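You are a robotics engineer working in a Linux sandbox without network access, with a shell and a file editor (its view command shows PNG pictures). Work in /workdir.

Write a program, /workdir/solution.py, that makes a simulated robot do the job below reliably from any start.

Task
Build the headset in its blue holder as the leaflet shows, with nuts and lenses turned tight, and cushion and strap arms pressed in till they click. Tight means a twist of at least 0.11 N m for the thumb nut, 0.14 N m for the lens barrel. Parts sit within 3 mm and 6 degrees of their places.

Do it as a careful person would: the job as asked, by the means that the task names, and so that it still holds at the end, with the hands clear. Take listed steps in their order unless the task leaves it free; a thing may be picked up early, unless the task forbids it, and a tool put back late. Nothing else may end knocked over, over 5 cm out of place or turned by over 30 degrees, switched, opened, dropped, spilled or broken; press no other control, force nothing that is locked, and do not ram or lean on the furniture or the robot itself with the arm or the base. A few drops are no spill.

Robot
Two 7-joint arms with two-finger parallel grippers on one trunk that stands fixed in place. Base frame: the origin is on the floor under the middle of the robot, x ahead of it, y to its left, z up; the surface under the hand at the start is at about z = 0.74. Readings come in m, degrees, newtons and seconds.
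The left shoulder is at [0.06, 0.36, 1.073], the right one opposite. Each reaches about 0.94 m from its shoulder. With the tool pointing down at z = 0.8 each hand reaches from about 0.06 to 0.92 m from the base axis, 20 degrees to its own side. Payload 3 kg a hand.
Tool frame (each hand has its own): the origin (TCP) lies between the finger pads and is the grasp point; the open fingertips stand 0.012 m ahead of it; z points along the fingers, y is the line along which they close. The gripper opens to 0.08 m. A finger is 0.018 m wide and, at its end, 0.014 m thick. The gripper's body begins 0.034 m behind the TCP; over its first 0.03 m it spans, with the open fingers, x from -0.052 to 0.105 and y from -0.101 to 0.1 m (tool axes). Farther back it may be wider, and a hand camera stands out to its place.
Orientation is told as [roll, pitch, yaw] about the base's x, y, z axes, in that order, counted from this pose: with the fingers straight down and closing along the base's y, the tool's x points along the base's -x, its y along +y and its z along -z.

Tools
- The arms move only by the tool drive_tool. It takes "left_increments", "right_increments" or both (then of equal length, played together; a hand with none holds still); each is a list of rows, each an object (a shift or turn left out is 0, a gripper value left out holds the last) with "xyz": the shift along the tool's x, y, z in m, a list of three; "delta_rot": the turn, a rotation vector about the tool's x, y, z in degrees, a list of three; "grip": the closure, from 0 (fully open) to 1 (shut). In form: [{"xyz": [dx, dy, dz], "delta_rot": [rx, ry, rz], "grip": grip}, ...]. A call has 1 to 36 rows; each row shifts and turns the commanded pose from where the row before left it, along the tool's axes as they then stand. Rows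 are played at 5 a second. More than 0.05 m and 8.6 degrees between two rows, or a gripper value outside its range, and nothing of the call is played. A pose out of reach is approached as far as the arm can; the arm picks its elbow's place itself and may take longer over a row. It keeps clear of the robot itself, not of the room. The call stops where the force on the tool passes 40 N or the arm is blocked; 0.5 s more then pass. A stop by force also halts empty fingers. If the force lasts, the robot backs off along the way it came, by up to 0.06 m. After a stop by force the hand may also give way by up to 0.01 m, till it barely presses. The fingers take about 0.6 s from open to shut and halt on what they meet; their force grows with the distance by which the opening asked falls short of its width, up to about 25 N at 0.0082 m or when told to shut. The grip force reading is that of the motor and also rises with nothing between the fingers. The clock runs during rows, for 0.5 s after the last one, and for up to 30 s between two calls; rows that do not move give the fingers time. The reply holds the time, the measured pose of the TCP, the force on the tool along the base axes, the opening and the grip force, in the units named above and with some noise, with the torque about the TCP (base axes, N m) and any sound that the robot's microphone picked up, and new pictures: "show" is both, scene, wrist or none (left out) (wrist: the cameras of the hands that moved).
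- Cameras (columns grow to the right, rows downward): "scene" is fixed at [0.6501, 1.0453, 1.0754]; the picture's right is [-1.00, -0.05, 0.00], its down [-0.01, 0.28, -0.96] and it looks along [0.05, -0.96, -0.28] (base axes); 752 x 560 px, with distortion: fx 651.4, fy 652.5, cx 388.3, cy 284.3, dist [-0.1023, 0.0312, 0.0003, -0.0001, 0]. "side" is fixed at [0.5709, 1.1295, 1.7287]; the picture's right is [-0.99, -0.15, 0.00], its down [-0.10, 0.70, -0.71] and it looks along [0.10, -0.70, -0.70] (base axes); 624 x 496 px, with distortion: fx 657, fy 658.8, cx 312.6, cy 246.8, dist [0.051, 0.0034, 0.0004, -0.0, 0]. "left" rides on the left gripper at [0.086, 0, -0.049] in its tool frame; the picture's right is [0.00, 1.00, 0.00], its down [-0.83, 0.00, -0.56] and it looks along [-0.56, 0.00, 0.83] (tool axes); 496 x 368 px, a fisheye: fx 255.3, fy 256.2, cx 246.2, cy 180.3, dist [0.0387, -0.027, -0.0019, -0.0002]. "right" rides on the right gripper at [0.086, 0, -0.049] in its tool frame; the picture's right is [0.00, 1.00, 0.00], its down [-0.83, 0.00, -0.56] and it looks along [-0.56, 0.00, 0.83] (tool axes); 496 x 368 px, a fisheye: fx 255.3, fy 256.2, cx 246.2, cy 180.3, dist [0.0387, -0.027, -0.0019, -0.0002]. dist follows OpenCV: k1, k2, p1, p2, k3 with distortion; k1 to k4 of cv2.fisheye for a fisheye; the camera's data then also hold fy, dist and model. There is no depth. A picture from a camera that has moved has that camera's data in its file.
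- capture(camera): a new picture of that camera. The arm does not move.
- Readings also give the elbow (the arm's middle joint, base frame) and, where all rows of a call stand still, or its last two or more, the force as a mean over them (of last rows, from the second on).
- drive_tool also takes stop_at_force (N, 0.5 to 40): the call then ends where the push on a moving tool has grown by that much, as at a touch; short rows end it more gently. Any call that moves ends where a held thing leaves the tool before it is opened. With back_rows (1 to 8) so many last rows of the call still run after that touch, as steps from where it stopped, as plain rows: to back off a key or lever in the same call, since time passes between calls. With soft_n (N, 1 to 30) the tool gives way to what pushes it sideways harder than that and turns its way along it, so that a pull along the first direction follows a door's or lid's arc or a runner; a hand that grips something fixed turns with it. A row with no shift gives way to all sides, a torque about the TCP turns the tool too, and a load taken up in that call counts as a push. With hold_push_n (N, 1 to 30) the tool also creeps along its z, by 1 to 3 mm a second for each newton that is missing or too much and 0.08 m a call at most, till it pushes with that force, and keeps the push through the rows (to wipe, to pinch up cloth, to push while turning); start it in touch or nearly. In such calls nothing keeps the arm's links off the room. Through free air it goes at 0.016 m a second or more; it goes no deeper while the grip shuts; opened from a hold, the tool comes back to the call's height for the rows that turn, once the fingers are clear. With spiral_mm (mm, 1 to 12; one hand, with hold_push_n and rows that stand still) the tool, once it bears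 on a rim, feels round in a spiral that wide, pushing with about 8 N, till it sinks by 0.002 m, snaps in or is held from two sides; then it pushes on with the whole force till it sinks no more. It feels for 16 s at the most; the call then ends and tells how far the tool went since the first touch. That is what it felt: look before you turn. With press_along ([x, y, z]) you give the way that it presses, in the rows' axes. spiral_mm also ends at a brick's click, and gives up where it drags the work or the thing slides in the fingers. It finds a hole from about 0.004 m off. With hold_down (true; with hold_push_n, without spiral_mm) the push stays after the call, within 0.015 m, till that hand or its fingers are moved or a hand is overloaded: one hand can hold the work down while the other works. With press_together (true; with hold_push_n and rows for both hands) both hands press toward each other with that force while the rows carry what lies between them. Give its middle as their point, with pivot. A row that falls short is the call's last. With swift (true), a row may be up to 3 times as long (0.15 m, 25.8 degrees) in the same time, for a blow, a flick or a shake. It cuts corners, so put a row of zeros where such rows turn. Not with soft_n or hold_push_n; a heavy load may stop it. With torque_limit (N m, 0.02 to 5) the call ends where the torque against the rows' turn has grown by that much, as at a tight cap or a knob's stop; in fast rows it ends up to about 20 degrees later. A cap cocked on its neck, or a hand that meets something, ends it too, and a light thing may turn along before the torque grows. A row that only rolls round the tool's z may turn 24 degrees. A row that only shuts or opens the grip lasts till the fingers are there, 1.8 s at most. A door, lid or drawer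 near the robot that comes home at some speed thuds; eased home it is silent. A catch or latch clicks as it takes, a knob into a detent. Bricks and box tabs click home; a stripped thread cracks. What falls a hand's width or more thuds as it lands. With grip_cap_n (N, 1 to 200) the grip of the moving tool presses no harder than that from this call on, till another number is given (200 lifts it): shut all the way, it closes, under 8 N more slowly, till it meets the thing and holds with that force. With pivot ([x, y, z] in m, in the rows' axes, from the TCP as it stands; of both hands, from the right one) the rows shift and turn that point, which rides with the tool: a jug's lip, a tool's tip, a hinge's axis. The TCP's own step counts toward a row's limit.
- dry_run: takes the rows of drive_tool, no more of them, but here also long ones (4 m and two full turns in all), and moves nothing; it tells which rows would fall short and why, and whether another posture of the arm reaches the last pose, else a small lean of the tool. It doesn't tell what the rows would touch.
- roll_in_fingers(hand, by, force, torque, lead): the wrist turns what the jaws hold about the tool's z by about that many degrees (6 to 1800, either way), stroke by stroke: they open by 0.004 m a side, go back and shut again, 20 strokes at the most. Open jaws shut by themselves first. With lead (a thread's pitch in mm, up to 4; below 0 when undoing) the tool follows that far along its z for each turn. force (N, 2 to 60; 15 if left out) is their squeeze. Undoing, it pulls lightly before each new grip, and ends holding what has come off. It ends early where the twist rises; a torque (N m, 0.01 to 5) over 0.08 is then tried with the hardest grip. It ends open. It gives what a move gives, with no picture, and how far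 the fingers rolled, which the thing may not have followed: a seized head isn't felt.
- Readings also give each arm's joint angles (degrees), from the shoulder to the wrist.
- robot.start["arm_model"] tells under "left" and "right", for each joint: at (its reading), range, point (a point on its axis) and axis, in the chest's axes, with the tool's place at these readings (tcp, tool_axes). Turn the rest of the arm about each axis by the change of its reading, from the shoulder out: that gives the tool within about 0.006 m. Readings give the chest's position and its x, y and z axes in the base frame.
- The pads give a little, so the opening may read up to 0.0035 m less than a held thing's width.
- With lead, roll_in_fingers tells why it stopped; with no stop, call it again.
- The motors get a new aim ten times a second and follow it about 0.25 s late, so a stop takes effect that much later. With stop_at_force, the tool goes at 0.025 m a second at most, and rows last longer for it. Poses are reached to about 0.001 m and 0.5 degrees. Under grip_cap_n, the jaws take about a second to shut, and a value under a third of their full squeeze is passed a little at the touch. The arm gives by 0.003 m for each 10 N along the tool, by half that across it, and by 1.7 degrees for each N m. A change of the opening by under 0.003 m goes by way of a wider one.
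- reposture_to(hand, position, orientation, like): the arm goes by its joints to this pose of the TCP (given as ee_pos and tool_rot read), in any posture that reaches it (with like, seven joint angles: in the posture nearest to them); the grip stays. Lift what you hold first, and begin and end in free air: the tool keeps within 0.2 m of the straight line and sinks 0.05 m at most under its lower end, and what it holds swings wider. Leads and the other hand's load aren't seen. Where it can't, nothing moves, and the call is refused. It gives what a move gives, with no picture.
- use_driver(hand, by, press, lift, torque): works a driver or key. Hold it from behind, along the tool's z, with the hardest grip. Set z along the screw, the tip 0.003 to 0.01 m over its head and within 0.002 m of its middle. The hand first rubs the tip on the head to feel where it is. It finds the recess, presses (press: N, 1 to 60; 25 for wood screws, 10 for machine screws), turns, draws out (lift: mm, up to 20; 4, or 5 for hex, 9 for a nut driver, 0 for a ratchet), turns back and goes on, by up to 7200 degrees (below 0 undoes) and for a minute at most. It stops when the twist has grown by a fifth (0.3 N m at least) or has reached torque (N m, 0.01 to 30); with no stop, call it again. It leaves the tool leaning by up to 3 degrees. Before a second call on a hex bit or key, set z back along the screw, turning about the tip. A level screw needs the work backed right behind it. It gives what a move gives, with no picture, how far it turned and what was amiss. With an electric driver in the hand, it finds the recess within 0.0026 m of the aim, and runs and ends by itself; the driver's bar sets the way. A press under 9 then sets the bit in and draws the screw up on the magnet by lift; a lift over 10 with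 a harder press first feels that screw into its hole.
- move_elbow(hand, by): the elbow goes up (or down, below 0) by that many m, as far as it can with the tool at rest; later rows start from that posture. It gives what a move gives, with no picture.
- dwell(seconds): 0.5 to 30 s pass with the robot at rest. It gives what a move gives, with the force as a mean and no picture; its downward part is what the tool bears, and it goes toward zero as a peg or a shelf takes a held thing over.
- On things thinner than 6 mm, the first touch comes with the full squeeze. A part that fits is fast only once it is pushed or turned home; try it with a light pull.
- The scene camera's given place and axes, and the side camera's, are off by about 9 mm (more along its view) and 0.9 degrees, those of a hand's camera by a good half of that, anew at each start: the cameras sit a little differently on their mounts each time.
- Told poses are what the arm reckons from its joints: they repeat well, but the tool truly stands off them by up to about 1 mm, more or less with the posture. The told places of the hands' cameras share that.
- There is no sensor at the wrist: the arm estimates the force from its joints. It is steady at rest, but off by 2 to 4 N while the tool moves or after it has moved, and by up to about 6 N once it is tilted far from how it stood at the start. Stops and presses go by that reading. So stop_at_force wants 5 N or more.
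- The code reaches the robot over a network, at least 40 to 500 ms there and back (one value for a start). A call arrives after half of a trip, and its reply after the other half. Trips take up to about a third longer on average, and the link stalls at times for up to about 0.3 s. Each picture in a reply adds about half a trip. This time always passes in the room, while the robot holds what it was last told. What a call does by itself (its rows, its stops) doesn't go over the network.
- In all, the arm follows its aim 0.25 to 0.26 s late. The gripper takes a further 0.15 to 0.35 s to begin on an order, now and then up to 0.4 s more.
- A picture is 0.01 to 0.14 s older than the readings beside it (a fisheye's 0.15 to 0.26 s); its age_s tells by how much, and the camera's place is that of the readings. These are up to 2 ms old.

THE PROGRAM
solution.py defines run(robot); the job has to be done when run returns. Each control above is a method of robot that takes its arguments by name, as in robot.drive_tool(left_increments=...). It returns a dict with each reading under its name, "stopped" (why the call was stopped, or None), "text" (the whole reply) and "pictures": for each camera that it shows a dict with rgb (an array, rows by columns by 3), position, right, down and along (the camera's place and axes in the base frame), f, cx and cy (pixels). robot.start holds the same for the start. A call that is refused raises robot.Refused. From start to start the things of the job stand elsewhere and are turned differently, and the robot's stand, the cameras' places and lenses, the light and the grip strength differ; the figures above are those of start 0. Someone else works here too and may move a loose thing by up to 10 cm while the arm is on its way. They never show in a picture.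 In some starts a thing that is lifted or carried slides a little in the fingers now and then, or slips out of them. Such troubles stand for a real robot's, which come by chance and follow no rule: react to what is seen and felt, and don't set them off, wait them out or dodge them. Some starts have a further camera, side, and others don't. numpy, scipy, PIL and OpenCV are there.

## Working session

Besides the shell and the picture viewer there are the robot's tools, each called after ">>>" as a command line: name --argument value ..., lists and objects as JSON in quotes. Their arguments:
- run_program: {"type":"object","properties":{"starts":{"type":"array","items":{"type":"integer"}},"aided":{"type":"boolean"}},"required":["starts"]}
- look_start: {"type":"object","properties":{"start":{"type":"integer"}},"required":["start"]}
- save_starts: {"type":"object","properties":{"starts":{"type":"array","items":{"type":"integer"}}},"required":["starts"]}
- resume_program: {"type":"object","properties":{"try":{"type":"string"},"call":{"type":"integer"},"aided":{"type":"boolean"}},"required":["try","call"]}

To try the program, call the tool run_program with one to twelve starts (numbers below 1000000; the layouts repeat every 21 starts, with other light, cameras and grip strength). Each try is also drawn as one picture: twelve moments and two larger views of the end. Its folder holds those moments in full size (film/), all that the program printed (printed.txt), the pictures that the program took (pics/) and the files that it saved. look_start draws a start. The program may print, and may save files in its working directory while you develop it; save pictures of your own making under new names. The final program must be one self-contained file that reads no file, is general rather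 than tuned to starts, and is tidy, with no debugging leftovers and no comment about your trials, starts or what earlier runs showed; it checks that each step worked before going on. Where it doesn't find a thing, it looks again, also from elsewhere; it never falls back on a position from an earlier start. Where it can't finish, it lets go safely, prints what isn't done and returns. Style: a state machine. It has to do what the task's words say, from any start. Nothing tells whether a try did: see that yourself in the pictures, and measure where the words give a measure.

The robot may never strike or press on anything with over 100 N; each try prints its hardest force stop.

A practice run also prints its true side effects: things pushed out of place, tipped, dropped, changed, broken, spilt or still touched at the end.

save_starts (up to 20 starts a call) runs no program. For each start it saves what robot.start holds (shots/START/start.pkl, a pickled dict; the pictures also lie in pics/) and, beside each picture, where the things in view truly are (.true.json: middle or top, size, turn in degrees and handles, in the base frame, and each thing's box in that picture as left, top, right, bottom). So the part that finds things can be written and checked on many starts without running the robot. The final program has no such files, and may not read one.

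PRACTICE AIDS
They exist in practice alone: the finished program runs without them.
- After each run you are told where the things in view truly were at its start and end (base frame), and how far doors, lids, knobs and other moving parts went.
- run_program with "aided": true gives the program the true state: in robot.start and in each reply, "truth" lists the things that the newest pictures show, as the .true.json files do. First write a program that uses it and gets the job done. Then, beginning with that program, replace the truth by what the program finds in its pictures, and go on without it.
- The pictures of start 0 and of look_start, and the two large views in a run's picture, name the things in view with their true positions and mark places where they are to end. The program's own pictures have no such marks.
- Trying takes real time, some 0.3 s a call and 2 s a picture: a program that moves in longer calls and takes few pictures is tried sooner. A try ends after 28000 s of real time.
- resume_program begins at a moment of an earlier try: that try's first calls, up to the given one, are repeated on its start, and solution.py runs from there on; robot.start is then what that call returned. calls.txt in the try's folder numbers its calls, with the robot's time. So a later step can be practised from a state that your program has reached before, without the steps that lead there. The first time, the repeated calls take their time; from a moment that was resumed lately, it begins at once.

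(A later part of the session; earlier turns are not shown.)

```bash
cd /workdir; sed -n 900,1380p dev/sol.py
```

```text
    def edges(self, things, others=()):
        """The edge samples of the things that are in view: points, tangents, signs, weights."""
        found = []
        for shape, pose in things:
            to_eye = apply(inverse(pose), self.eye) - shape.points
            facing = np.einsum('nkj,nj->nk', shape.faces, to_eye)
            keep = (facing[:, 0] >= 0) & (facing[:, 1] <= 0)
            keep &= np.abs(np.sum(unit(to_eye) * shape.tangents, 1)) < 0.96
            points = apply(pose, shape.points + shape.bulges * unit(np.cross(shape.tangents, to_eye)))
            keep[keep] = self.shows(points[keep], list(things) + list(others))
            found.append(np.c_[points, shape.tangents @ pose[:3, :3].T, shape.signs, shape.weights][keep])
        return np.concatenate(found)

    def profiles(self, edges, reach):
        """The picture's contrast across each edge sample, at every half pixel out to the reach."""
        pixels = self.project(edges[:, :3])
        along = unit(self.project(edges[:, :3] + 0.5 * edges[:, 3:6]) - pixels)
        across = np.c_[along[:, 1], -along[:, 0]]
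        steps = np.arange(-reach - 0.5, reach + 0.6, 0.5)
        line = pixels[:, None] + steps[None, :, None] * across[:, None]
        colour = sum(self.sample(self.smooth, line + k * along[:, None]) for k in (-1.2, 0, 1.2)) / 3
        slope = colour[:, 2:] - colour[:, :-2]
        bright = slope.mean(-1)
        hue = np.linalg.norm(slope - bright[..., None], axis=-1)
        sign = edges[:, 6:7]
        contrast = np.where(sign == 0, np.hypot(bright, hue), np.maximum(sign * bright, 0))
        level = colour[:, 1:-1].mean(-1) ** (1 / GAMMA)
        strength = contrast / (contrast + GAMMA * level ** (GAMMA - 1) * (0.004 + 0.025 * level) + 1e-6)
        return across, contrast, strength

    def measure(self, edges, reach, about):
        """How far each edge sample moves across itself, in pixels, for each motion of a frame; and its profiles."""
        across, contrast, strength = self.profiles(edges, reach)
        points = edges[:, :3]
        pixels = self.project(points)
        gradient = np.stack([np.sum((self.project(points + 0.1 * axis) - pixels) * across, 1) / 0.1
                             for axis in about[:3, :3].T], 1)
        return np.c_[gradient, np.radians(np.cross(apply(inverse(about), points), gradient))], contrast, strength


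class Views(list):
    """Several views that serve as one. Each edge sample ends with the number of its view."""

    def edges(self, things, others=()):
        found = [view.edges(things, others) for view in self]
        return np.concatenate([np.c_[edges, np.full(len(edges), number)] for number, edges in enumerate(found)])

    def measure(self, edges, reach, about):
        numbers = edges[:, -1].astype(int)
        found = [self[number].measure(edges[numbers == number], reach, about) for number in np.unique(numbers)]
        return [np.concatenate(arrays) for arrays in zip(*found)]

    def colour_match(self, shape, pose, others=(), fitted=False):
        return float(np.mean([view.colour_match(shape, pose, others, fitted) for view in self]))


def nearest_peaks(contrast, strength):
    """For each profile, the offset in pixels of its best peak near the middle, and its strength."""
    offsets = (np.arange(contrast.shape[1]) - contrast.shape[1] // 2) * 0.5
    peak = (contrast[:, 1:-1] >= contrast[:, :-2]) & (contrast[:, 1:-1] > contrast[:, 2:])
    merit = peak * strength[:, 1:-1] * np.exp(-0.5 * (offsets[1:-1] / 1.6) ** 2)
    best, rows = merit.argmax(1) + 1, np.arange(len(contrast))
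    before, at, after = (contrast[rows, best + k] for k in (-1, 0, 1))
    fine = 0.25 * (before - after) / np.minimum(before - 2 * at + after, -1e-6)
    return offsets[best] + np.clip(fine, -0.25, 0.25), strength[rows, best] * (merit.max(1) > 0)


GUESSES = special.ndtri(qmc.Halton(6, seed=0).random(2000).clip(0.01, 0.99)) * 1.2
Fit = collections.namedtuple('Fit', 'change support count information')


def align(view, things, about, sigma, others=(), search=True):
    """The common motion of the things that best lays their edges on those in the picture.

    sigma is the expected shift along and turn about each axis of the frame 'about'. The result's
    change is that motion in the base frame, its support the share of edges that were found.
    """
    sigma = np.array(sigma, float)
    edges = view.edges(things, others)
    if len(edges) < 8:
        return Fit(np.eye(4), 0.0, 0, np.zeros((6, 6)))

    def moved(six):
        change = about @ motion(six) @ inverse(about)
        return change, np.c_[apply(change, edges[:, :3]), edges[:, 3:6] @ change[:3, :3].T, edges[:, 6:]]

    six = np.zeros(6)
    for scale in (1.0, 0.45, 0.18) if search else ():
        now = moved(six)[1][::max(1, len(edges) // 200)]
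        rates, _, strength = view.measure(now, 20, about)
        step = scale * math.sqrt(np.mean(np.sum((rates * sigma) ** 2, 1)))
        strength = ndimage.gaussian_filter1d(strength ** 2, max(0.5, 0.5 * step), axis=1)
        tries = np.r_[np.zeros((1, 6)), GUESSES * sigma * scale]
        cells = np.clip(np.rint(2 * tries @ rates.T).astype(int) + 40, 0, 80)
        merit = strength[np.arange(len(now)), cells] @ now[:, 7] / now[:, 7].sum()
        six = six + tries[np.argmax(merit - 0.002 * np.sum(((six + tries) / sigma) ** 2, 1))]
    if search:
        change = moved(six)[0]
        edges = view.edges([(shape, change @ pose) for shape, pose in things], others)
        if len(edges) < 8:
            return Fit(np.eye(4), 0.0, 0, np.zeros((6, 6)))
        edges = moved(six_of(inverse(motion(six))))[1]
    for tolerance in 1.5, 1.0, 0.7, 0.5, 0.5:
        change, now = moved(six)
        rates, contrast, strength = view.measure(now, 4, about)
        offsets, strength = nearest_peaks(contrast, strength)
        rates = np.c_[rates, now[:, 6]]
        bloom, extra = 0.0, np.zeros(7)
        for _ in range(3):
            weights = now[:, 7] * strength ** 2 / (1 + ((offsets - rates @ extra) / tolerance) ** 2) ** 2
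            weights = weights * 3.0 / (1 + len(now) / 150)
            information = rates.T @ (rates * weights[:, None])
            prior = 1 / np.r_[sigma, 0.3] ** 2
            extra = np.linalg.solve(information + np.diag(prior),
                                    rates.T @ (weights * offsets) - prior * np.r_[six, bloom])
        six = six + extra[:6]
    found = strength * np.exp(-0.5 * ((offsets - rates @ extra) / 0.7) ** 2)
    support = float(np.average(found, weights=now[:, 7]))
    shared = np.outer(information[:6, 6], information[6, :6]) / (information[6, 6] + prior[6])
    return Fit(moved(six)[0], support, len(now), information[:6, :6] - shared)


def colour_peaks(view, shape, z, low, high, count, yaws):
    """The upright poses between two corners of the bench where a thing's colours match best."""
    step = 2.0 if shape.radius < 40 else 3.5
    rim = int((shape.radius + 20) / step) + 2
    low, high = np.maximum(low, view.eye[:2] - 520), np.minimum(high, view.eye[:2] + 520)
    if np.any(high - low < 2 * step):
        return []
    cells = plane_points(low - rim * step, high + rim * step, step, z)
    size = np.array(cells.shape[:2]) - 2 * rim
    seen = view.shows(cells[::3, ::3].reshape(-1, 3)).reshape(cells[::3, ::3].shape[:2])
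    seen = np.repeat(np.repeat(seen, 3, 0), 3, 1)[:cells.shape[0], :cells.shape[1]]
    layers = {}
    for colour, points in shape.swatches.items():
        for height in {point[2] for point in points}:
            values = view.sample(view.likeness(colour), view.project(cells + [0, 0, height]))
            layers[colour, height] = np.where(seen, values, np.float32(0.15))
    yaws = np.arange(*yaws or (0, max(shape.period, 1)), min(15.0, math.degrees(1.6 * step / shape.radius)))
    best, best_yaw = np.zeros(size, np.float32), np.zeros(size)
    for yaw in yaws:
        match = np.ones(size, np.float32)
        for colour, points in shape.swatches.items():
            total = np.zeros(size, np.float32)
            for (i, j), point in zip(np.rint(apply(placed(yaw=yaw), points)[:, :2] / step).astype(int) + rim, points):
                total += layers[colour, point[2]][i:i + size[0], j:j + size[1]]
            match *= total / len(points)
        best_yaw[match > best] = yaw
        best = np.maximum(best, match)
    best = cv2.GaussianBlur(best, (0, 0), 0.8) ** (1 / len(shape.swatches))
    peaks = []
    for _ in range(count):
        i, j = np.unravel_index(best.argmax(), size)
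        if best[i, j] < 0.3:
            break
        peaks.append(placed(*cells[i + rim, j + rim], best_yaw[i, j]))
        cv2.circle(best, (int(j), int(i)), int(min(shape.radius + 5, 30) / step), 0, -1)
    return peaks


Sighting = collections.namedtuple('Sighting', 'merit pose')
LYING, TUMBLED = (2.5, 2.5, 0.3, 0.1, 0.1, 5.0), (3.0, 3.0, 3.0, 4.0, 4.0, 4.0)


def on_bench(pose):
    """Whether a pose is that of a thing that stands upright on the bare bench."""
    return np.allclose(pose[2], [0, 0, 1, BENCH_Z])


def lying(shape, pose, doubt):
    """How far off a thing that lies at a pose may be, along and about each axis."""
    swing = min(5.0, math.degrees(doubt / shape.radius))
    if on_bench(pose):
        return doubt, doubt, 0.3, 0.1, 0.1, swing if shape.period else 0.01
    return np.repeat([doubt, swing], 3) / 2


def sighting(view, shape, guess, sigma, others=()):
    """A thing's pose near a guess, and how well its edges and colours bear it out."""
    sigma = np.array(sigma, float)
    sigma[5] = min(sigma[5], math.degrees(sigma[0] / shape.radius)) if shape.period else 0.01
    fit = align(view, [(shape, guess)], guess, sigma, others)
    pose = fit.change @ guess
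    return Sighting(fit.support * view.colour_match(shape, pose, others), pose)


def sightings(view, shape, z, low=BENCH_LOW, high=BENCH_HIGH, count=3, sigma=LYING, others=(), yaws=None):
    """Where the picture shows such a thing lying between two corners of the bench, best first."""
    turns = [0] if yaws else {0: [0], 90: [0, 22, 45, 67], 180: [0], 360: [0, 180]}[shape.period]
    found = [max((sighting(view, shape, guess @ placed(yaw=yaw), sigma, others) for yaw in turns),
                 key=lambda seen: seen.merit) for guess in colour_peaks(view, shape, z, low, high, count, yaws)]
    return sorted(found, key=lambda seen: -seen.merit)


def relief(things):
    """A map of how high the things reach, a cell to two millimetres, without their thin ridges."""
    heights = np.full((800, 600), BENCH_Z, np.float32)
    tops = [[apply(pose, np.c_[ring, np.full(len(ring), high)]) for ring in (outline, *holes)]
            for shape, pose in things for _, high, outline, holes in shape.prisms]
    for rings in sorted(tops, key=lambda rings: rings[0][:, 2].max()):
        cells = [np.rint(ring[:, :2] / 2 + [0, 400]).astype(np.int32) for ring in rings]
        cv2.fillPoly(heights, cells, rings[0][:, 2].max())
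    return cv2.erode(heights, np.ones((3, 3)))


def clues(views, shape, spin, spot, reach, others, loose, twins):
    """The poses near a spot that the views roughly bear out: turned by a spin, and if loose with any lean.

    twins are the middles of what would be mistaken for the thing.
    A guess is the place of the middle, the gap to what lies below, two leans and a turn.
    """
    random, solid = np.random.default_rng(0), solid_points(shape)
    corners = np.r_[solid[spatial.ConvexHull(solid).vertices], solid[::math.ceil(len(solid) / 40)]]
    freedom, heights = np.array([1, 1, loose, loose, loose, 1]), relief(others)

    def ground(points):
        return views[0].sample(heights, points[..., :2] / 2 + [0, 400])

    def poses(guesses):
        lean, yaw = (Rotation.from_rotvec(guesses[:, 3:] * axes, degrees=True) for axes in ((1, 1, 0), UP))
        axes = (lean * yaw).as_matrix() @ turn(spin)
        origins = np.c_[guesses[:, :2] - axes[:, :2] @ shape.middle, np.zeros(len(axes))]
        points = origins[:, None] + corners @ axes.transpose(0, 2, 1)
        origins[:, 2] = (ground(points) - points[..., 2]).max(1) + np.abs(guesses[:, 2])
        return axes, origins

    def merits(guesses):
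        axes, origins = poses(guesses)
        match = np.mean([view.rough_match(shape, axes, origins) for view in views], 0)
        taken = sum(np.linalg.norm(guesses[:, :2] - twin[:2], axis=1) < 13 for twin in twins)
        astray = np.sum((guesses[:, :2] - spot[:2]) ** 2, 1) / reach ** 2
        off_bench = ground(guesses[None])[0] < BENCH_Z - 0.5
        awry = 0.003 * np.abs(guesses[:, 2]) + 0.001 * np.hypot(guesses[:, 3], guesses[:, 4])
        return match - taken - 0.3 * astray - 1.5 * off_bench - awry

    count = round((2000 + 100 * reach) * (1 if loose else 0.3))
    guesses = random.uniform(-1, 1, (count, 6)) * [reach, reach, 1, 60, 60, 180] * freedom + [*spot[:2], 0, 0, 0, 0]
    guesses[:, 2] = 20 * guesses[:, 2] ** 3
    guesses[:, 3:5] *= random.random((count, 1))
    guesses = guesses[np.argsort(-merits(guesses))]
    for scale in 1, 0.8, 0.6, 0.4, 0.25, 0.12:
        kept = round(scale * count / 30) + 10
        steps = scale * random.normal(size=(kept, 20, 6)) * [6, 6, 3, *[min(20, 500 / shape.radius)] * 3] * freedom
        steps[:, 0] = 0
        tries = guesses[:kept, None] + steps
        found = merits(tries.reshape(-1, 6)).reshape(kept, -1)
        guesses = tries[np.arange(kept), found.argmax(1)][np.argsort(-found.max(1))]
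    distinct = []
    for pose in map(frame, *poses(guesses)):
        if all(np.linalg.norm(apply(pose - other, corners), axis=1).mean() > 8 for other in distinct):
            distinct.append(pose)
    return distinct[:6]


def tumbled_sighting(views, shape, spins, spot, reach, others, seats):
    """How a thing lies near a spot, by several views: turned by one of the spins, and maybe leaning on other things.

    Unless its faces differ in colour, the colours only tell where it lies, and the edges how. Its empty
    seats may look like its back.
    """
    solid, seen, colours = solid_points(shape), [], []
    for spin, loose in itertools.product(spins, (False, True)):
        alike = [pose for other, pose in others if other is shape] + (seats if spin == ON_BACK else [])
        twins = [apply(pose, shape.middle) for pose in alike]
        for guess in clues(views, shape, spin, spot, reach, others, loose, twins):
            about = frame(np.eye(3), apply(guess, shape.middle))
            fit = align(views, [(shape, guess)], about, TUMBLED if loose else LYING, others)
            pose = (fit.change @ about if loose else levelled(fit.change @ about, about[2, 3])) @ inverse(about) @ guess
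            points = apply(pose, solid)
            free, over = room(np.maximum(points, [-np.inf, -np.inf, BENCH_Z + 3]), others), points[:, 2].min() - BENCH_Z
            mistaken = any(math.dist(apply(pose, shape.middle), twin) < 8.5 for twin in twins)
            odd = max(-free / 3.5, -over / 6, min(free, over) / 10, max(0.33, free / 12) * loose, 2 * mistaken)
            astray = math.dist(about[:2, 3], spot[:2]) / reach
            seen.append(Sighting(fit.support / (1 + odd ** 2 + 0.3 * astray ** 2), pose))
            colours.append(views.colour_match(shape, pose, others, True) ** 0.5)
    if not shape.body:
        middles = [apply(pose, shape.middle) for _, pose in seen]
        colours = np.max((spatial.distance.cdist(middles, middles) < 10) * colours, 1)
    merits = np.multiply([sight.merit for sight in seen], colours)
    merit, pose = merits.max(), seen[merits.argmax()].pose
    flat = levelled(pose, BENCH_Z)
    upright = np.abs(apply(pose - flat, solid)).max() < 4.5 and room(apply(raised(flat, 3), solid), others) > 1
    return Sighting(merit, flat if upright else pose)


# ---------------------------------------------------------------- the arms

MOUNT = frame(np.stack([(0, 1, 0), unit(np.array([-0.8267, 0, -0.5626])), unit(np.array([-0.5626, 0, 0.8267]))], 1),
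              [86, 0, -49])
WRIST = 207.0
WIDEST = 80.0
STILL = {'xyz': [0, 0, 0]}
RESTING_JOINTS = [-29, 12, 0, 108, 0, 60, -29]


class Dropped(Exception):
    """The part has left the fingers."""


class Blocked(Exception):
    """An arm did not get where it was sent, or its order was refused."""


def swing_and_twist(pose):
    """A tool's attitude as the lean of its axis from straight down, and the turn before that lean."""
    axis = np.cross([0, 0, -1.0], pose[:3, 2])
    swing = unit(axis) * math.degrees(math.atan2(np.linalg.norm(axis), -pose[2, 2]))
    return swing, yaw_of(turn(swing).T @ pose[:3, :3] @ DOWN)


def attitude(swing, twist):
    return turn(swing) @ turn([0, 0, twist]) @ DOWN


def closure(opening):
    return float(np.clip(1 - opening / WIDEST, 0, 1))


def straight(start, end, step, turn_step=6.0):
    """Poses along the straight way between two poses, without the first."""
    spin = turn_of(start[:3, :3].T @ end[:3, :3])
    count = max(1, math.ceil(distance(start, end) / step), math.ceil(np.linalg.norm(spin) / turn_step))
    return [frame(start[:3, :3] @ turn(spin * s), start[:3, 3] * (1 - s) + end[:3, 3] * s)
            for s in np.arange(1, count + 1) / count]


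def row_between(start, end):
    step = six_of(inverse(start) @ end)
    return {'xyz': (step[:3] / 1000).tolist(), 'delta_rot': step[3:].tolist()}


def rolls(angle):
    """Rows that roll a tool about its own axis and let it come to rest."""
    count = math.ceil(abs(angle) / 23.5)
    return [{'delta_rot': [0, 0, angle / count]} for _ in range(count)] + [STILL]


class Arm:
    """One arm with its gripper and camera. Both arms share the newest readings.

    The joints stick and slip by a few tenths of a millimetre. So rows count from the aim, the
    pose that the arm is held to, which follows the readings only in part.
    """

    def __init__(self, robot, hand, readings):
        self.robot, self.hand, self.readings = robot, hand, readings
        self.side = 1 if hand == 'left' else -1
        self.shoulder = np.array(readings['chest position']) * 1000 + [60, self.side * 360, 0]
        self.rest = frame(DOWN, [600, self.side * 660, 1020])
        self.mount, self.covers = MOUNT, ()
        self.aim = self.pose
        self.clicked = self.loaded = False

    @property
    def pose(self):
        axes = Rotation.from_euler('xyz', self.readings[self.hand + '_tool_rot'], degrees=True).as_matrix()
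        return frame(axes @ DOWN, np.array(self.readings[self.hand + '_ee_pos']) * 1000)

    @property
    def width(self):
        return self.readings[self.hand + '_width'] * 1000

    @property
    def tangled(self):
        """Whether the shoulder has swung round toward the end of its range."""
        return abs(self.readings[self.hand + '_joint angles'][0]) > 100

    def spare_reach(self, pose):
        """How much farther the wrist could be from the shoulder."""
        way = self.shoulder - apply(pose, [0, 0, -WRIST])
        along = way @ pose[:3, 2]
        return 719 - math.hypot(along, math.sqrt(max(way @ way - along * along, 0)) - 88)

    def spare_bend(self, pose):
        """How much farther, roughly, the wrist could bend the tool outward."""
        x, y, z = apply(pose, [0, 0, -WRIST]) - self.shoulder
        outward = math.degrees(math.asin(pose[:2, 2] @ unit([x, y])))
        return 0.136 * math.hypot(x, y) + 0.095 * z - 0.94 * outward - 8.5

    def twist(self, pose):
        """The tool's turn about its axis, and how far that is from the middle of the wrist's range."""
        x, y, _ = apply(pose, [0, 0, -WRIST]) - self.shoulder
        middle = math.degrees(math.atan2(y, x)) - self.side * 45
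        off = wrap(swing_and_twist(pose)[1] - middle)
        return middle + off, off

    def spare_twist(self, pose):
        return 164 - abs(self.twist(pose)[1])

    def arc(self, start, end, finer):
        """Poses from one pose to another, so many to a row, that keep the wrist in its range and on a straight way."""
        swings = np.array([swing_and_twist(pose)[0] for pose in (start, end)])
        twists = np.array([self.twist(pose)[0] for pose in (start, end)])
        wrists = np.array([apply(pose, [0, 0, -WRIST]) for pose in (start, end)])
        turning = abs(twists[1] - twists[0]) + np.linalg.norm(swings[1] - swings[0])
        count = max(1, math.ceil((distance(start, end) + 1.5 * np.linalg.norm(swings[1] - swings[0])) / 35),
                    math.ceil(turning / 7.5))
        poses = []
        for s in np.linspace(0, 1, finer * count + 1):
            mix = np.array([1 - s, s])
            axes = attitude(mix @ swings, mix @ twists)
            x, y, _ = mix @ wrists + WRIST * axes[:, 2]
            poses.append(frame(axes, [x, y, mix @ [start[2, 3], end[2, 3]]]))
        return poses

    def call(self, control, **arguments):
        try:
            reply = getattr(self.robot, control)(**arguments)
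        except self.robot.Refused as refusal:
            raise Blocked() from refusal
        self.readings.update(reply)
        self.clicked |= 'snap' in reply['text'] or 'click' in reply['text']
        self.aim = self.pose
        return reply

    def drive(self, rows, **options):
        """Plays rows; tells why they stopped short, or None."""
        for first in range(0, len(rows), 36):
            aim = self.aim
            reply = self.call('drive_tool', **{self.hand + '_increments': rows[first:first + 36]}, **options)
            if self.loaded and (self.width < 0.5 or 'left the' in str(reply['stopped'])):
                self.loaded = False
                raise Dropped()
            if reply['stopped'] or 'out of reach' in reply['text']:
                return reply['stopped'] or 'out of reach'
            for row in rows[first:first + 36]:
                aim = aim @ motion(np.r_[np.array(row.get('xyz', NOWHERE)) * 1000, row.get('delta_rot', NOWHERE)])
            error = six_of(inverse(aim) @ self.pose)
            self.aim = aim @ motion(0.4 * error) if np.abs(error).max() < 1.3 else aim
        return None

    def settle(self):
        """Takes the drift of a long way out of the aim. The tool has to be in free air."""
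        error = six_of(inverse(self.aim) @ self.pose)
        self.aim = self.aim @ motion(error - np.clip(error, -0.5, 0.5))

    def follow(self, poses, grips=None, **options):
        """Goes through the poses, with new openings at some."""
        rows = [row_between(a, b) for a, b in itertools.pairwise([self.aim] + poses)] + [dict(STILL)]
        for index, opening in (grips or {}).items():
            rows[index]['grip'] = closure(opening)
        return self.drive(rows, **options)

    def move(self, pose, step=15.0, **options):
        return self.follow(straight(self.aim, pose, step), **options)

    def rise(self, height):
        """Goes straight up, and toward the shoulder where the arm is too short for that."""
        pose = raised(self.pose, height)
        inward = unit((self.shoulder - pose[:3, 3]) * [1, 1, 0])
        return self.move(shifted(pose, inward * max(0, 3 - self.spare_reach(pose))))

    def untangle(self):
        """Goes up, and by the joints into the posture of rest."""
        self.rise(self.rest[2, 3] - self.pose[2, 3])
        self.call('reposture_to', hand=self.hand, position=(self.rest[:3, 3] / 1000).tolist(), orientation=[0, 0, 0],
                  like=RESTING_JOINTS)

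    def set_opening(self, opening):
        self.loaded = False
        self.drive([{'grip': closure(opening)}, STILL])

    def stroke(self, start, opening, angle=0.0, squeeze=None):
        """Opens and winds back to a pose on the same axis; then grips and rolls forward by an angle."""
        wind = self.twist(self.aim)[0] - self.twist(start)[0]
        rows = [{'grip': closure(opening)}, row_between(self.aim, start @ placed(yaw=-wind))] + rolls(wind)
        if angle:
            rows += [{'grip': closure(squeeze)}, STILL] + rolls(angle)
        return self.drive(rows)

    def view(self, picture):
        told = Rotation.from_matrix(np.stack([picture[axis] for axis in ('right', 'down', 'along')], 1))
        tool = frame(told.as_matrix() @ MOUNT[:3, :3].T, self.pose[:3, 3])
        return View(picture, tool, self.mount, self.width, self.covers)

    def look(self):
        return self.view(self.robot.capture(camera=self.hand)['pictures'][self.hand])

    def viewpoint(self, target, yaw, tilt, gap):
        """The tool's pose that has the target in the middle of the picture, a gap from the camera."""
        axes = turn([0, 0, yaw]) @ turn([0, tilt, 0]) @ DOWN
```

```bash
cd /workdir; sed -n 1380,1850p dev/sol.py
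```

```text
        axes = turn([0, 0, yaw]) @ turn([0, tilt, 0]) @ DOWN
        return frame(axes, target - axes @ apply(MOUNT, [0, 0, gap]))


def calibrate(arm, views, shape, guess):
    """Sets the camera's true mount from views of one thing on the bench; gives that thing's pose, or None."""
    pose, doubt = guess, np.array([8, 8, 8, 0.6, 0.6, 2])
    wobble = np.diag(np.array([0.3, 0.3, 0.3, 0.06, 0.06, 0.06]) ** 2)
    for share in 1, 0.6, 0.35, 0.15, 0.15:
        seen = []
        for view in views:
            view.remount(arm.mount)
            fits = (align(view, [(shape, pose)], pose, doubt * scale) for scale in {share, 0.15})
            fit = max(fits, key=lambda fit: fit.support)
            if fit.support > (0.3 if share > 0.5 else 0.5):
                weight = inverse(inverse(fit.information + 1e-3 * np.eye(6)) + wobble) * fit.support ** 2 * 2
                seen.append((view.tool, inverse(view.camera) @ fit.change @ pose, np.linalg.cholesky(weight).T))
        if len(seen) < 3 and share < 0.5:
            return None
        level = levelled(pose, BENCH_Z)

        def errors(x):
            mount, back = MOUNT @ motion(x[:6]), inverse(level @ motion(x[6:]))
            return np.concatenate([root @ six_of(back @ tool @ mount @ there) for tool, there, root in seen]
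                                  + [x / [6, 6, 10, 0.7, 0.7, 0.7, 20, 20, 0.4, 0.08, 0.08, 5]])

        x = optimize.least_squares(errors, np.zeros(12), loss='soft_l1', f_scale=2.0).x
        arm.mount, pose = MOUNT @ motion(x[:6]), level @ motion(x[6:])
    for view in views:
        view.remount(arm.mount)
    return levelled(pose, BENCH_Z)


# ---------------------------------------------------------------- planning

BACK_OF_BENCH = 1050.0
LOOK_HEIGHT = 45.0
RELEASE_GAP = 5.0

# An arm with a grasp, how wide its fingers come, and what speaks against it.
Hold = collections.namedtuple('Hold', 'cost arm grasp opening')
# A hold that takes a part to a goal, which is its seat or a free spot on the way there.
Plan = collections.namedtuple('Plan', 'cost arm grasp opening goal final')


def box_points(low, high, spacing):
    """Points on the surface of a box."""
    axes = [np.linspace(a, b, max(2, math.ceil((b - a) / spacing) + 1)) for a, b in zip(low, high)]
    points = np.stack(np.meshgrid(*axes), -1).reshape(-1, 3)
    return points[np.any((points == low) | (points == high), 1)]


@functools.cache
def gripper_balls(opening):
    """The gripper and wrist as small balls in the tool's frame: their middles and radii."""
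    boxes = gripper_boxes(opening)
    fingers = np.concatenate([box_points(low, high, 4.6) for low, high in boxes[:8]])
    body = np.concatenate([box_points(low, high, 12) for low, high in boxes[8:]])
    wrist = box_points(np.array([-45, -45, -200]), np.array([45, 45, -110]), 30)
    radii = np.repeat([0.0, 5.0, 15.0], [len(fingers), len(body), len(wrist)])
    return np.concatenate([fingers, body, wrist]), radii


def gripper_room(tool, opening, things, enough=4.0):
    """The least distance from the gripper to the things, the bench and what stands at its back."""
    points, radii = gripper_balls(round(opening))
    points = apply(tool, points)
    free = np.minimum(points[:, 2] - BENCH_Z + 0.5, BACK_OF_BENCH - points[:, 0]) - radii
    return room(points, things, radii, min(enough, float(free.min())))


def drawn_back(tool, by):
    """A tool's pose on its way to a grasp: as far upward as is square to the line along which it closes."""
    return shifted(tool, by * unit(np.cross(tool[:3, 1], np.cross(UP, tool[:3, 1]))))


def strain(arm, tool, rise):
    """What it costs an arm to work between a pose and some way over it; infinite if it can't."""
    reach = min(arm.spare_reach(tool), arm.spare_reach(raised(tool, rise)))
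    if reach < 2 or tool[2, 2] > -0.45 or (twist := arm.spare_twist(tool)) < 10 or (bend := arm.spare_bend(tool)) < 5:
        return math.inf
    return max(0, 35 - reach) ** 2 / 300 + max(0, 30 - twist) / 10 + max(0, 20 - bend) / 5


def pick_hold(arm, shape, grasp, pose, things):
    """How an arm would take a loose part with a grasp, or None."""
    tool, holds = pose @ grasp.pose, []
    cost = strain(arm, tool, LOOK_HEIGHT + 25)
    for gap, extra in ((14, 0.0), (9, 0.5), (5, 1.5)) if cost < math.inf else ():
        opening = min(WIDEST, grasp.width + gap)
        free = gripper_room(tool, opening, things)
        if free >= 0.7 and gripper_room(tool, opening, [(shape, pose)]) >= 0.5:
            holds.append(Hold(cost + extra + 0.4 * (4 - free) + 1.5 * max(0, 1.8 - free), arm, grasp, opening))
            if free > 3:
                break
    return min(holds, key=lambda hold: hold.cost, default=None)


def pick_holds(arms, part, things):
    """All ways to take a part, the best first."""
    holds = (pick_hold(arm, part.kind.shape, grasp, part.pose, things) for arm in arms for grasp in part.fit_grasps())
    return sorted(filter(None, holds), key=lambda hold: hold.cost + hold.grasp.cost)


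def drop_cost(arm, kind, grasp, goal, things, final, limit=math.inf):
    """What it costs an arm to bring a part to a goal with a grasp and let go; infinite from a limit on."""
    if final and not grasp.firm:
        return math.inf
    tool, screwing = goal @ grasp.pose, final and kind.thread
    cost = strain(arm, tool, kind.hover + 25)
    if screwing and cost < limit:
        cost = 2 * cost + max(0, 80 - arm.spare_twist(tool)) / 10
    if cost >= limit or screwing and any(
            gripper_room(tool @ placed(yaw=yaw), 1.55 * grasp.width, things) <= 1 for yaw in (0, 25, 50)):
        return math.inf
    free = min(gripper_room(tool, grasp.width + gap, things) for gap in (0, RELEASE_GAP))
    cost += max(0, 3 - free) * 0.6
    return cost if cost < limit and free >= 0.7 else math.inf


def free_roll(arm, tool, width, things):
    """The angles between which an upright tool can roll about a round part and open from it."""
    limits = []
    for way in -5, 5:
        angle = 0
        while abs(angle) < 280:
            pose = tool @ placed(yaw=angle + way)
            if arm.spare_twist(pose) < 28 or min(gripper_room(pose, width * k, things) for k in (1.0, 1.55)) < 1.0:
                break
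            angle += way
        limits.append(angle)
    return limits


def equivalents(shape, pose, step=15):
    """The poses in which a part looks the same."""
    return [pose @ placed(yaw=yaw) for yaw in range(0, 360, shape.period or step)]


def direct_plan(holds, kind, seat, things):
    """The best way straight to the seat, or None."""
    best, limit, hopeless = None, math.inf, set()
    for hold in holds:
        cost = hold.cost + hold.grasp.cost
        if cost < limit and hold.grasp.firm and hold.arm not in hopeless:
            for goal in equivalents(kind.shape, seat):
                total = cost + drop_cost(hold.arm, kind, hold.grasp, goal, things, True, limit - cost)
                if total < limit:
                    best, limit = Plan(total, hold.arm, hold.grasp, hold.opening, goal, True), total
            if not kind.shape.period:
                hopeless.add(hold.arm)
    return best


def free_spots(shape, near, things):
    """Poses on the bench where a part could lie, the nearest to a point first, with how cramped they are."""
    spots = plane_points(BENCH_LOW + 60, BENCH_HIGH - [200, 60], 20, BENCH_Z).reshape(-1, 3)
    for spot in spots[np.argsort(np.linalg.norm(spots[:, :2] - near, axis=1))]:
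        if room(spot[None] + [0, 0, 2], things) >= 32:
            for yaw in range(0, 360, 30) if shape.period else (0,):
                pose = placed(*spot, yaw)
                if (free := room(apply(pose, solid_points(shape)), things)) >= 22:
                    yield pose, (Shape.BORDER - free) / 15


def plan_to_spot(holds, kind, near, things, onward=lambda spot, limit: 0.0, suits=lambda goal: True):
    """The best way to a free spot that suits, counting what the way onward from there costs; or None."""
    best, limit, workable = None, math.inf, 0
    for spot, cramped in itertools.islice(free_spots(kind.shape, near, things), 500 if holds else 0):
        later = cramped + onward(spot, limit - cramped - holds[0].cost)
        for hold, goal in itertools.product(holds[:12], equivalents(kind.shape, spot, 60)):
            cost = later + hold.cost + hold.grasp.cost / 2
            goal = goal if hold.grasp.landing is None else goal @ hold.grasp.landing
            if cost < limit:
                cost += drop_cost(hold.arm, kind, hold.grasp, goal, things, False, limit - cost)
                if cost < limit and suits(goal):
                    best, limit = Plan(cost, hold.arm, hold.grasp, hold.opening, goal, False), cost
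        workable += best is not None
        if workable >= 60:
            break
    return best


def staged_plan(arms, holds, part, seat, things, later):
    """The best first leg of a way to the seat over a free spot of the bench, or None.

    later are the things as they will be when the part's turn comes.
    """
    kind, endings = part.kind, []
    for arm, grasp in itertools.product(arms, part.grasps if holds else ()):
        goals = equivalents(kind.shape, seat, 360)
        cost = grasp.cost + min(drop_cost(arm, kind, grasp, goal, later, True) for goal in goals)
        if cost < math.inf:
            endings.append((cost, arm, grasp))
    endings = sorted(endings, key=lambda ending: ending[0])[:10]

    def onward(spot, limit):
        least = math.inf
        for cost, arm, grasp in endings:
            if cost < min(least, limit) and (hold := pick_hold(arm, kind.shape, grasp, spot, later)):
                least = min(least, cost + hold.cost)
        return least

    near = (part.pose[:2, 3] + seat[:2, 3]) / 2 - [80, 0]
    return plan_to_spot(holds, kind, near, things, onward) if endings else None


def righting_plan(arms, holds, part, things):
    """The best way to lay a tipped part down so that it stands, or can be turned on from there; or None."""
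    shape = part.kind.shape

    def suits(goal):
        tilt = 90 * round(tilt_of(goal) / 90 - 0.4)
        axes = turn(unit(np.cross(UP, goal[:3, 2])) * (tilt - tilt_of(goal))) @ goal[:3, :3]
        pose = placed(*apply(goal, shape.middle)[:2], BENCH_Z) @ resting(shape, turn_of(axes))
        turns = (grasp for grasp in part.grasps if grasp.landing is not None and tilt_of(grasp.landing) < tilt - 15)
        holds = (pick_hold(arm, shape, grasp, pose, things) for grasp in turns for arm in arms
                 if abs(pose[2] @ grasp.pose[:, 1]) < 0.15)
        return not tilt or any(hold and hold.cost < 3 for hold in holds)

    return plan_to_spot(holds, part.kind, part.pose[:2, 3] - [100, 0], things, suits=suits)


def plan_move(arms, part, seat, things):
    """How to move a loose part toward its seat, or None if no hand can. One that has tumbled is laid down first."""
    holds = pick_holds(arms, part, things)
    if part.tipped:
        return righting_plan(arms, holds, part, things)
    direct = direct_plan(holds, part.kind, seat, things)
    cost = direct.cost if direct and on_bench(part.pose) else math.inf
    if cost < 3.5 + 4 * part.moves:
        return direct
    staged = staged_plan(arms, holds, part, seat, things, things)
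    return staged if staged and staged.cost + 2 < cost else direct


def within_grasp(arms, part, pose, things):
    """Whether some hand could take a part without strain if it lay at a pose."""
    holds = (pick_hold(arm, part.kind.shape, grasp, pose, things) for grasp in part.fit_grasps() for arm in arms)
    return any(hold and hold.cost + max(0, hold.grasp.cost - 2.5) < 3 for hold in holds)


def drag_ways(arms, part, things):
    """The shifts by which a part could be drawn along the bench, each with its cost, the best first."""
    points, ways = apply(raised(part.pose, 3), solid_points(part.kind.shape)), []
    for x, y in np.concatenate([circle(0, 0, length, 16) for length in (25, 45, 70)]):
        way = np.array([x, y, 0])
        free = [room(points + share * way, things) for share in np.linspace(0, 1, 8)]
        if min(free) > min(free[0], 2) - 1:
            useless = not within_grasp(arms, part, shifted(part.pose, way), things)
            inward = max(arm.spare_reach(frame(DOWN, part.middle + way)) for arm in arms)
            ways.append((math.hypot(x, y) / 30 - free[-1] / 5 + 5 * useless + max(0, -inward) / 15, way))
    return sorted(ways, key=lambda option: option[0])


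def drag_plan(arms, part, things):
    """How to set the shut fingertips on a part and draw it into the open or into reach, or None."""
    points, ways = apply(part.pose, solid_points(part.kind.shape)), drag_ways(arms, part, things)
    best, limit = None, math.inf
    for arm, share in itertools.product(arms, (0, 0.5, 1)):
        out = (points[np.argmin(np.linalg.norm(points - arm.shoulder, axis=1))] - part.middle)[:2]
        top = placed(*part.middle[:2] + share * (out - 8 * unit(out)), points[:, 2].max())
        for touch in pinches(MIDDLE, ALL_ROUND, 0, (0,), (0, 20, 40, 50, 58), 0, 2 * share):
            start = top @ touch.pose
            for cost, way in ways[:12] if strain(arm, start, LOOK_HEIGHT) < math.inf else ():
                tools = [shifted(start, gone * way) for gone in (0, 0.5, 1)]
                cost += touch.cost + max(strain(arm, tool, LOOK_HEIGHT) for tool in tools)
                if cost < limit and all(gripper_room(tool, 0, things) > 2 for tool in tools):
                    grasp = touch._replace(pose=inverse(part.pose) @ start)
                    best, limit = Plan(cost, arm, grasp, 0, shifted(part.pose, way), False), cost
    return best


# ---------------------------------------------------------------- the job

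FOUND, LIKELY = 0.3, 0.17
MOVED = 130.0
TOUCH = 8.0
STAYED, SLID, SWUNG = (0.3, 0.3, 0.3, 0.3, 0.4, 0.3), (0.7, 0.3, 3.5, 0.5, 2.5, 0.5), (1.5, 0.3, 3.5, 0.5, 11, 0.5)
NUDGES = 1.3 * np.array([(0, 0, 0), (1, 0, 0), (-1, 0, 0), (0, -1, 0), (0, 1, 0),
                         (1, -1, 0), (-1, -1, 0), (1, 1, 0), (-1, 1, 0)])
SEATED, ASKEW = (0.7, 0.7, 0.5, 0.3, 0.3, 0.7), (1.5, 1.5, 2.5, 2.0, 2.0, 2.0)
FACING_ROBOT = (-120, -60)
OUTLOOKS = (630, 420), (845, 350), (600, 140)


class Stuck(Exception):
    """The job can't go on."""


TROUBLES = Stuck, ValueError, cv2.error


class Job:
    """The state machine: each state is a method that returns the next state."""

    def __init__(self, robot):
        readings = dict(robot.start)
        self.arms = [Arm(robot, hand, readings) for hand in ('left', 'right')]
        self.places = leaflet_places()
        self.loose = [Part(place.kind) for place in self.places]
        self.holder_shape, self.cover_shape = holder_shape(), cover_shape()
        self.leaflet_shape, self.stand_shape, self.brink_shape = leaflet_shape(), stand_shape(), brink_shape()
        self.holder = self.stand = None
        self.views = [arm.view(readings['pictures'][arm.hand]) for arm in self.arms if arm.hand in readings['pictures']]
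        self.place = self.part = self.plan = self.held = None
        self.tries = collections.Counter()

    def step(self, state):
        """Runs a state and gives the next one."""
        try:
            return state()
        except Dropped:
            return self.recover
        except Blocked:
            return self.back_off if self.plan else self.give_up
        except TROUBLES as why:
            print(f'Giving up: {why}.')
            return self.give_up

    def count(self, what, most):
        """Counts a try at the present place, and gives up after too many."""
        self.tries[what] += 1
        if self.tries[what] > most:
            raise Stuck(f'too many tries to {what} the {self.place.name}')
        return self.tries[what]

    # What is where.

    def assembly(self, upto=None):
        """The holder with the parts fitted so far, or with those that come before a place."""
        places = self.places[:self.places.index(upto)] if upto else [p for p in self.places if p.filled]
        return [(self.holder_shape, self.holder)] + [(p.kind.shape, self.holder @ p.seat) for p in places]

    def things(self, without=None, upto=None):
        things = [(part.kind.shape, part.pose) for part in self.loose if part is not without and part.pose is not None]
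        if self.stand is not None:
            things.append((self.stand_shape, self.stand))
        return things + ([(self.brink_shape, self.holder)] + self.assembly(upto) if self.holder is not None else [])

    def note_parts(self, views, kinds, low=BENCH_LOW, high=BENCH_HIGH, least=FOUND):
        """Takes the best sightings between two corners of the bench as the places of loose parts."""
        seen = []
        for kind in kinds:
            wanted, sure = sum(part.kind is kind for part in self.loose), []
            for view in views:
                if len(sure) >= wanted:
                    break
                for merit, pose in sightings(view, kind.shape, BENCH_Z, low, high, wanted + 2):
                    seen.append((merit, kind, levelled(pose, BENCH_Z)))
                    if merit > 0.5 and all(distance(pose, other) > 14 for other in sure):
                        sure.append(pose)
        unmatched = list(self.loose)
        for merit, kind, pose in sorted(seen, key=lambda sight: -sight[0]):
            gaps = {part: 15 if part.pose is None else distance(part.pose, pose)
                    for part in unmatched if part.kind is kind}
            part = min(gaps, key=gaps.get, default=None)
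            if part and gaps[part] < MOVED and merit > (least if gaps[part] <= 15 else 0.45):
                if room(apply(pose, [(0, 0, 4)]), self.things(part)) > 3:
                    part.pose = pose
                    unmatched.remove(part)

    def sight_assembly(self, view, others):
        """Corrects the headset's pose, which has some play in the holder, by its outermost parts."""
        housing = next(index for index, place in enumerate(self.places) if place.name == 'visor housing')
        things = [(self.cover_shape, self.holder)] + self.assembly()[1:]
        fit = align(view, things[housing + 1:] or things, self.holder, (1.2, 1.2, 0.5, 0.08, 0.08, 0.5), others)
        holder = levelled(fit.change @ self.holder, BENCH_Z)
        if fit.count > 180 and fit.support > (0.3 if distance(holder, self.holder) < 1.5 else 0.42):
            self.plan = self.plan._replace(goal=holder @ inverse(self.holder) @ self.plan.goal)
            self.holder = holder

    def sight_load(self, view):
        """Corrects how the part sits in the fingers, where it may have slid."""
        shape, pose = self.part.kind.shape, view.tool @ self.held
        across = unit(np.cross(view.tool[:3, 1], UP))
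        about = frame(np.stack([across, view.tool[:3, 1], np.cross(across, view.tool[:3, 1])], 1), view.tool[:3, 3])
        stayed, slid, swung = (align(view, [(shape, pose)], about, sigma, self.assembly())
                               for sigma in (STAYED, SLID, SWUNG))
        fit = slid if slid.support > stayed.support + (0.06 if self.short_of_seat() > 1.3 else 0.12) else stayed
        fit = swung if swung.support > fit.support + 0.1 else fit
        self.held = inverse(view.tool) @ fit.change @ pose

    def sight_both(self):
        view = self.plan.arm.look()
        self.sight_load(view)
        self.sight_assembly(view, [(self.part.kind.shape, view.tool @ self.held)])

    # Getting about.

    def clear_way(self, arm, goal, opening):
        """The poses that lead over all things toward a goal. A load is kept low, so that it can't fall far."""
        start, loaded = arm.pose, self.held is not None
        things = self.things(self.part if loaded else None)
        points, radii = gripper_balls(round(opening))
        if loaded:
            load = apply(self.held, solid_points(self.part.kind.shape))
            points, radii = np.r_[points, load], np.r_[radii, np.zeros(len(load))]
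        floor = BENCH_Z + (14 if distance(start, goal) < 60 else 26 if loaded else 65)

        def lowest(pose):
            there = apply(pose, points)
            least = floor - there[:, 2].min()
            for lift in (least if loaded else max(least, 0)) + np.arange(0, 260, 6):
                if room(there + [0, 0, lift], things, radii, 10) > 9:
                    break
            return pose[2, 3] + lift

        way = arm.arc(start, goal, 3)
        heights = np.array([lowest(pose) for pose in way])
        heights[[0, -1]] = np.maximum(heights[[0, -1]], [start[2, 3], goal[2, 3]])
        heights = np.minimum(np.maximum.accumulate(heights), np.maximum.accumulate(heights[::-1])[::-1])
        return [raised(pose, z - pose[2, 3]) for pose, z in zip(way[::3], ndimage.maximum_filter1d(heights, 7)[::3])]

    def travel(self, arm, goal, opening=None, afresh=False):
        """Goes up, across and down to a pose."""
        start, way = arm.pose, self.clear_way(arm, goal, max(arm.width, opening or 0))
        rise = straight(start, way[0], 18) + way[:1] if distance(start, way[0]) > 1 else []
        stride = 45 if self.held is None else 25
        across = [pose for a, b in itertools.pairwise(way) for pose in straight(a, b, stride, 8.2)]
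        sink = way[-1:] + straight(way[-1], goal, 18) if distance(way[-1], goal) > 0.1 else []
        grips = {len(rise): opening} if opening is not None and abs(opening - arm.width) > 3 else None
        stopped = arm.follow(rise + across + (sink + [goal] if self.held is None else []), grips)
        if arm.tangled and not afresh:
            arm.untangle()
            return self.travel(arm, goal, opening, True)
        arm.settle()
        if sink and self.held is not None and not stopped:
            stopped = arm.move(goal, 5, stop_at_force=1.5 * TOUCH)
        if stopped and distance(arm.pose, goal) > 8:
            raise Blocked()

    def make_way(self, arm):
        """Sends the other arm to rest."""
        for other in self.arms:
            if other is not arm and distance(other.pose, other.rest) > 20:
                self.travel(other, other.rest)

    def look_at(self, arm, target, yaw, gap, tilts=(15, 0, -15, 30, -30)):
        """A view of a point from a side and a distance that the arm can manage, or None."""
        for farther, tilt in itertools.product((0, 60, 120), tilts):
            pose = arm.viewpoint(np.array(target, float), yaw, tilt, gap + farther)
            if strain(arm, pose, 0) < 1 and gripper_room(pose, WIDEST, self.things(), 21) > 20:
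                with contextlib.suppress(Blocked):
                    self.make_way(arm)
                    self.travel(arm, pose, WIDEST)
                    return arm.look()
                arm.rise(30)
        return None

    def outlooks(self, arm):
        """Spots from over which an arm's half of the bench can be seen."""
        middle = 0 if self.holder is None else self.holder[1, 3]
        return [np.array([x, middle + arm.side * y, BENCH_Z]) for x, y in OUTLOOKS]

    def overlook(self, arm, yaw):
        return list(filter(None, (self.look_at(arm, spot, yaw, 300) for spot in self.outlooks(arm))))

    def sight_tumbled(self, spot, reach):
        """How the part lies within a reach of a spot, by views from all round."""
        kind, others, close = self.part.kind, self.things(self.part), reach < MOVED
        arm = min(self.arms, key=lambda arm: math.dist(arm.shoulder, spot))
        gap, tilts = (110 + kind.shape.radius, (-10, 5, 20)) if close else (240, (15, 0, 30))
        clear, hindered = [], []
        for yaw in 0, 100, -100, 50, -50, 140, -140:
            if len(clear) < 3 and (view := self.look_at(arm, spot, yaw - arm.side * 45, gap, tilts)):
                (hindered if close and not view.shows(spot[None], others)[0] else clear).append(view)
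        views = Views((clear + hindered)[:3] or [arm.look()])
        seats = [self.holder @ place.seat for place in self.places if place.kind is kind]
        return tumbled_sighting(views, kind.shape, kind.spins, spot, reach, others, seats)
```

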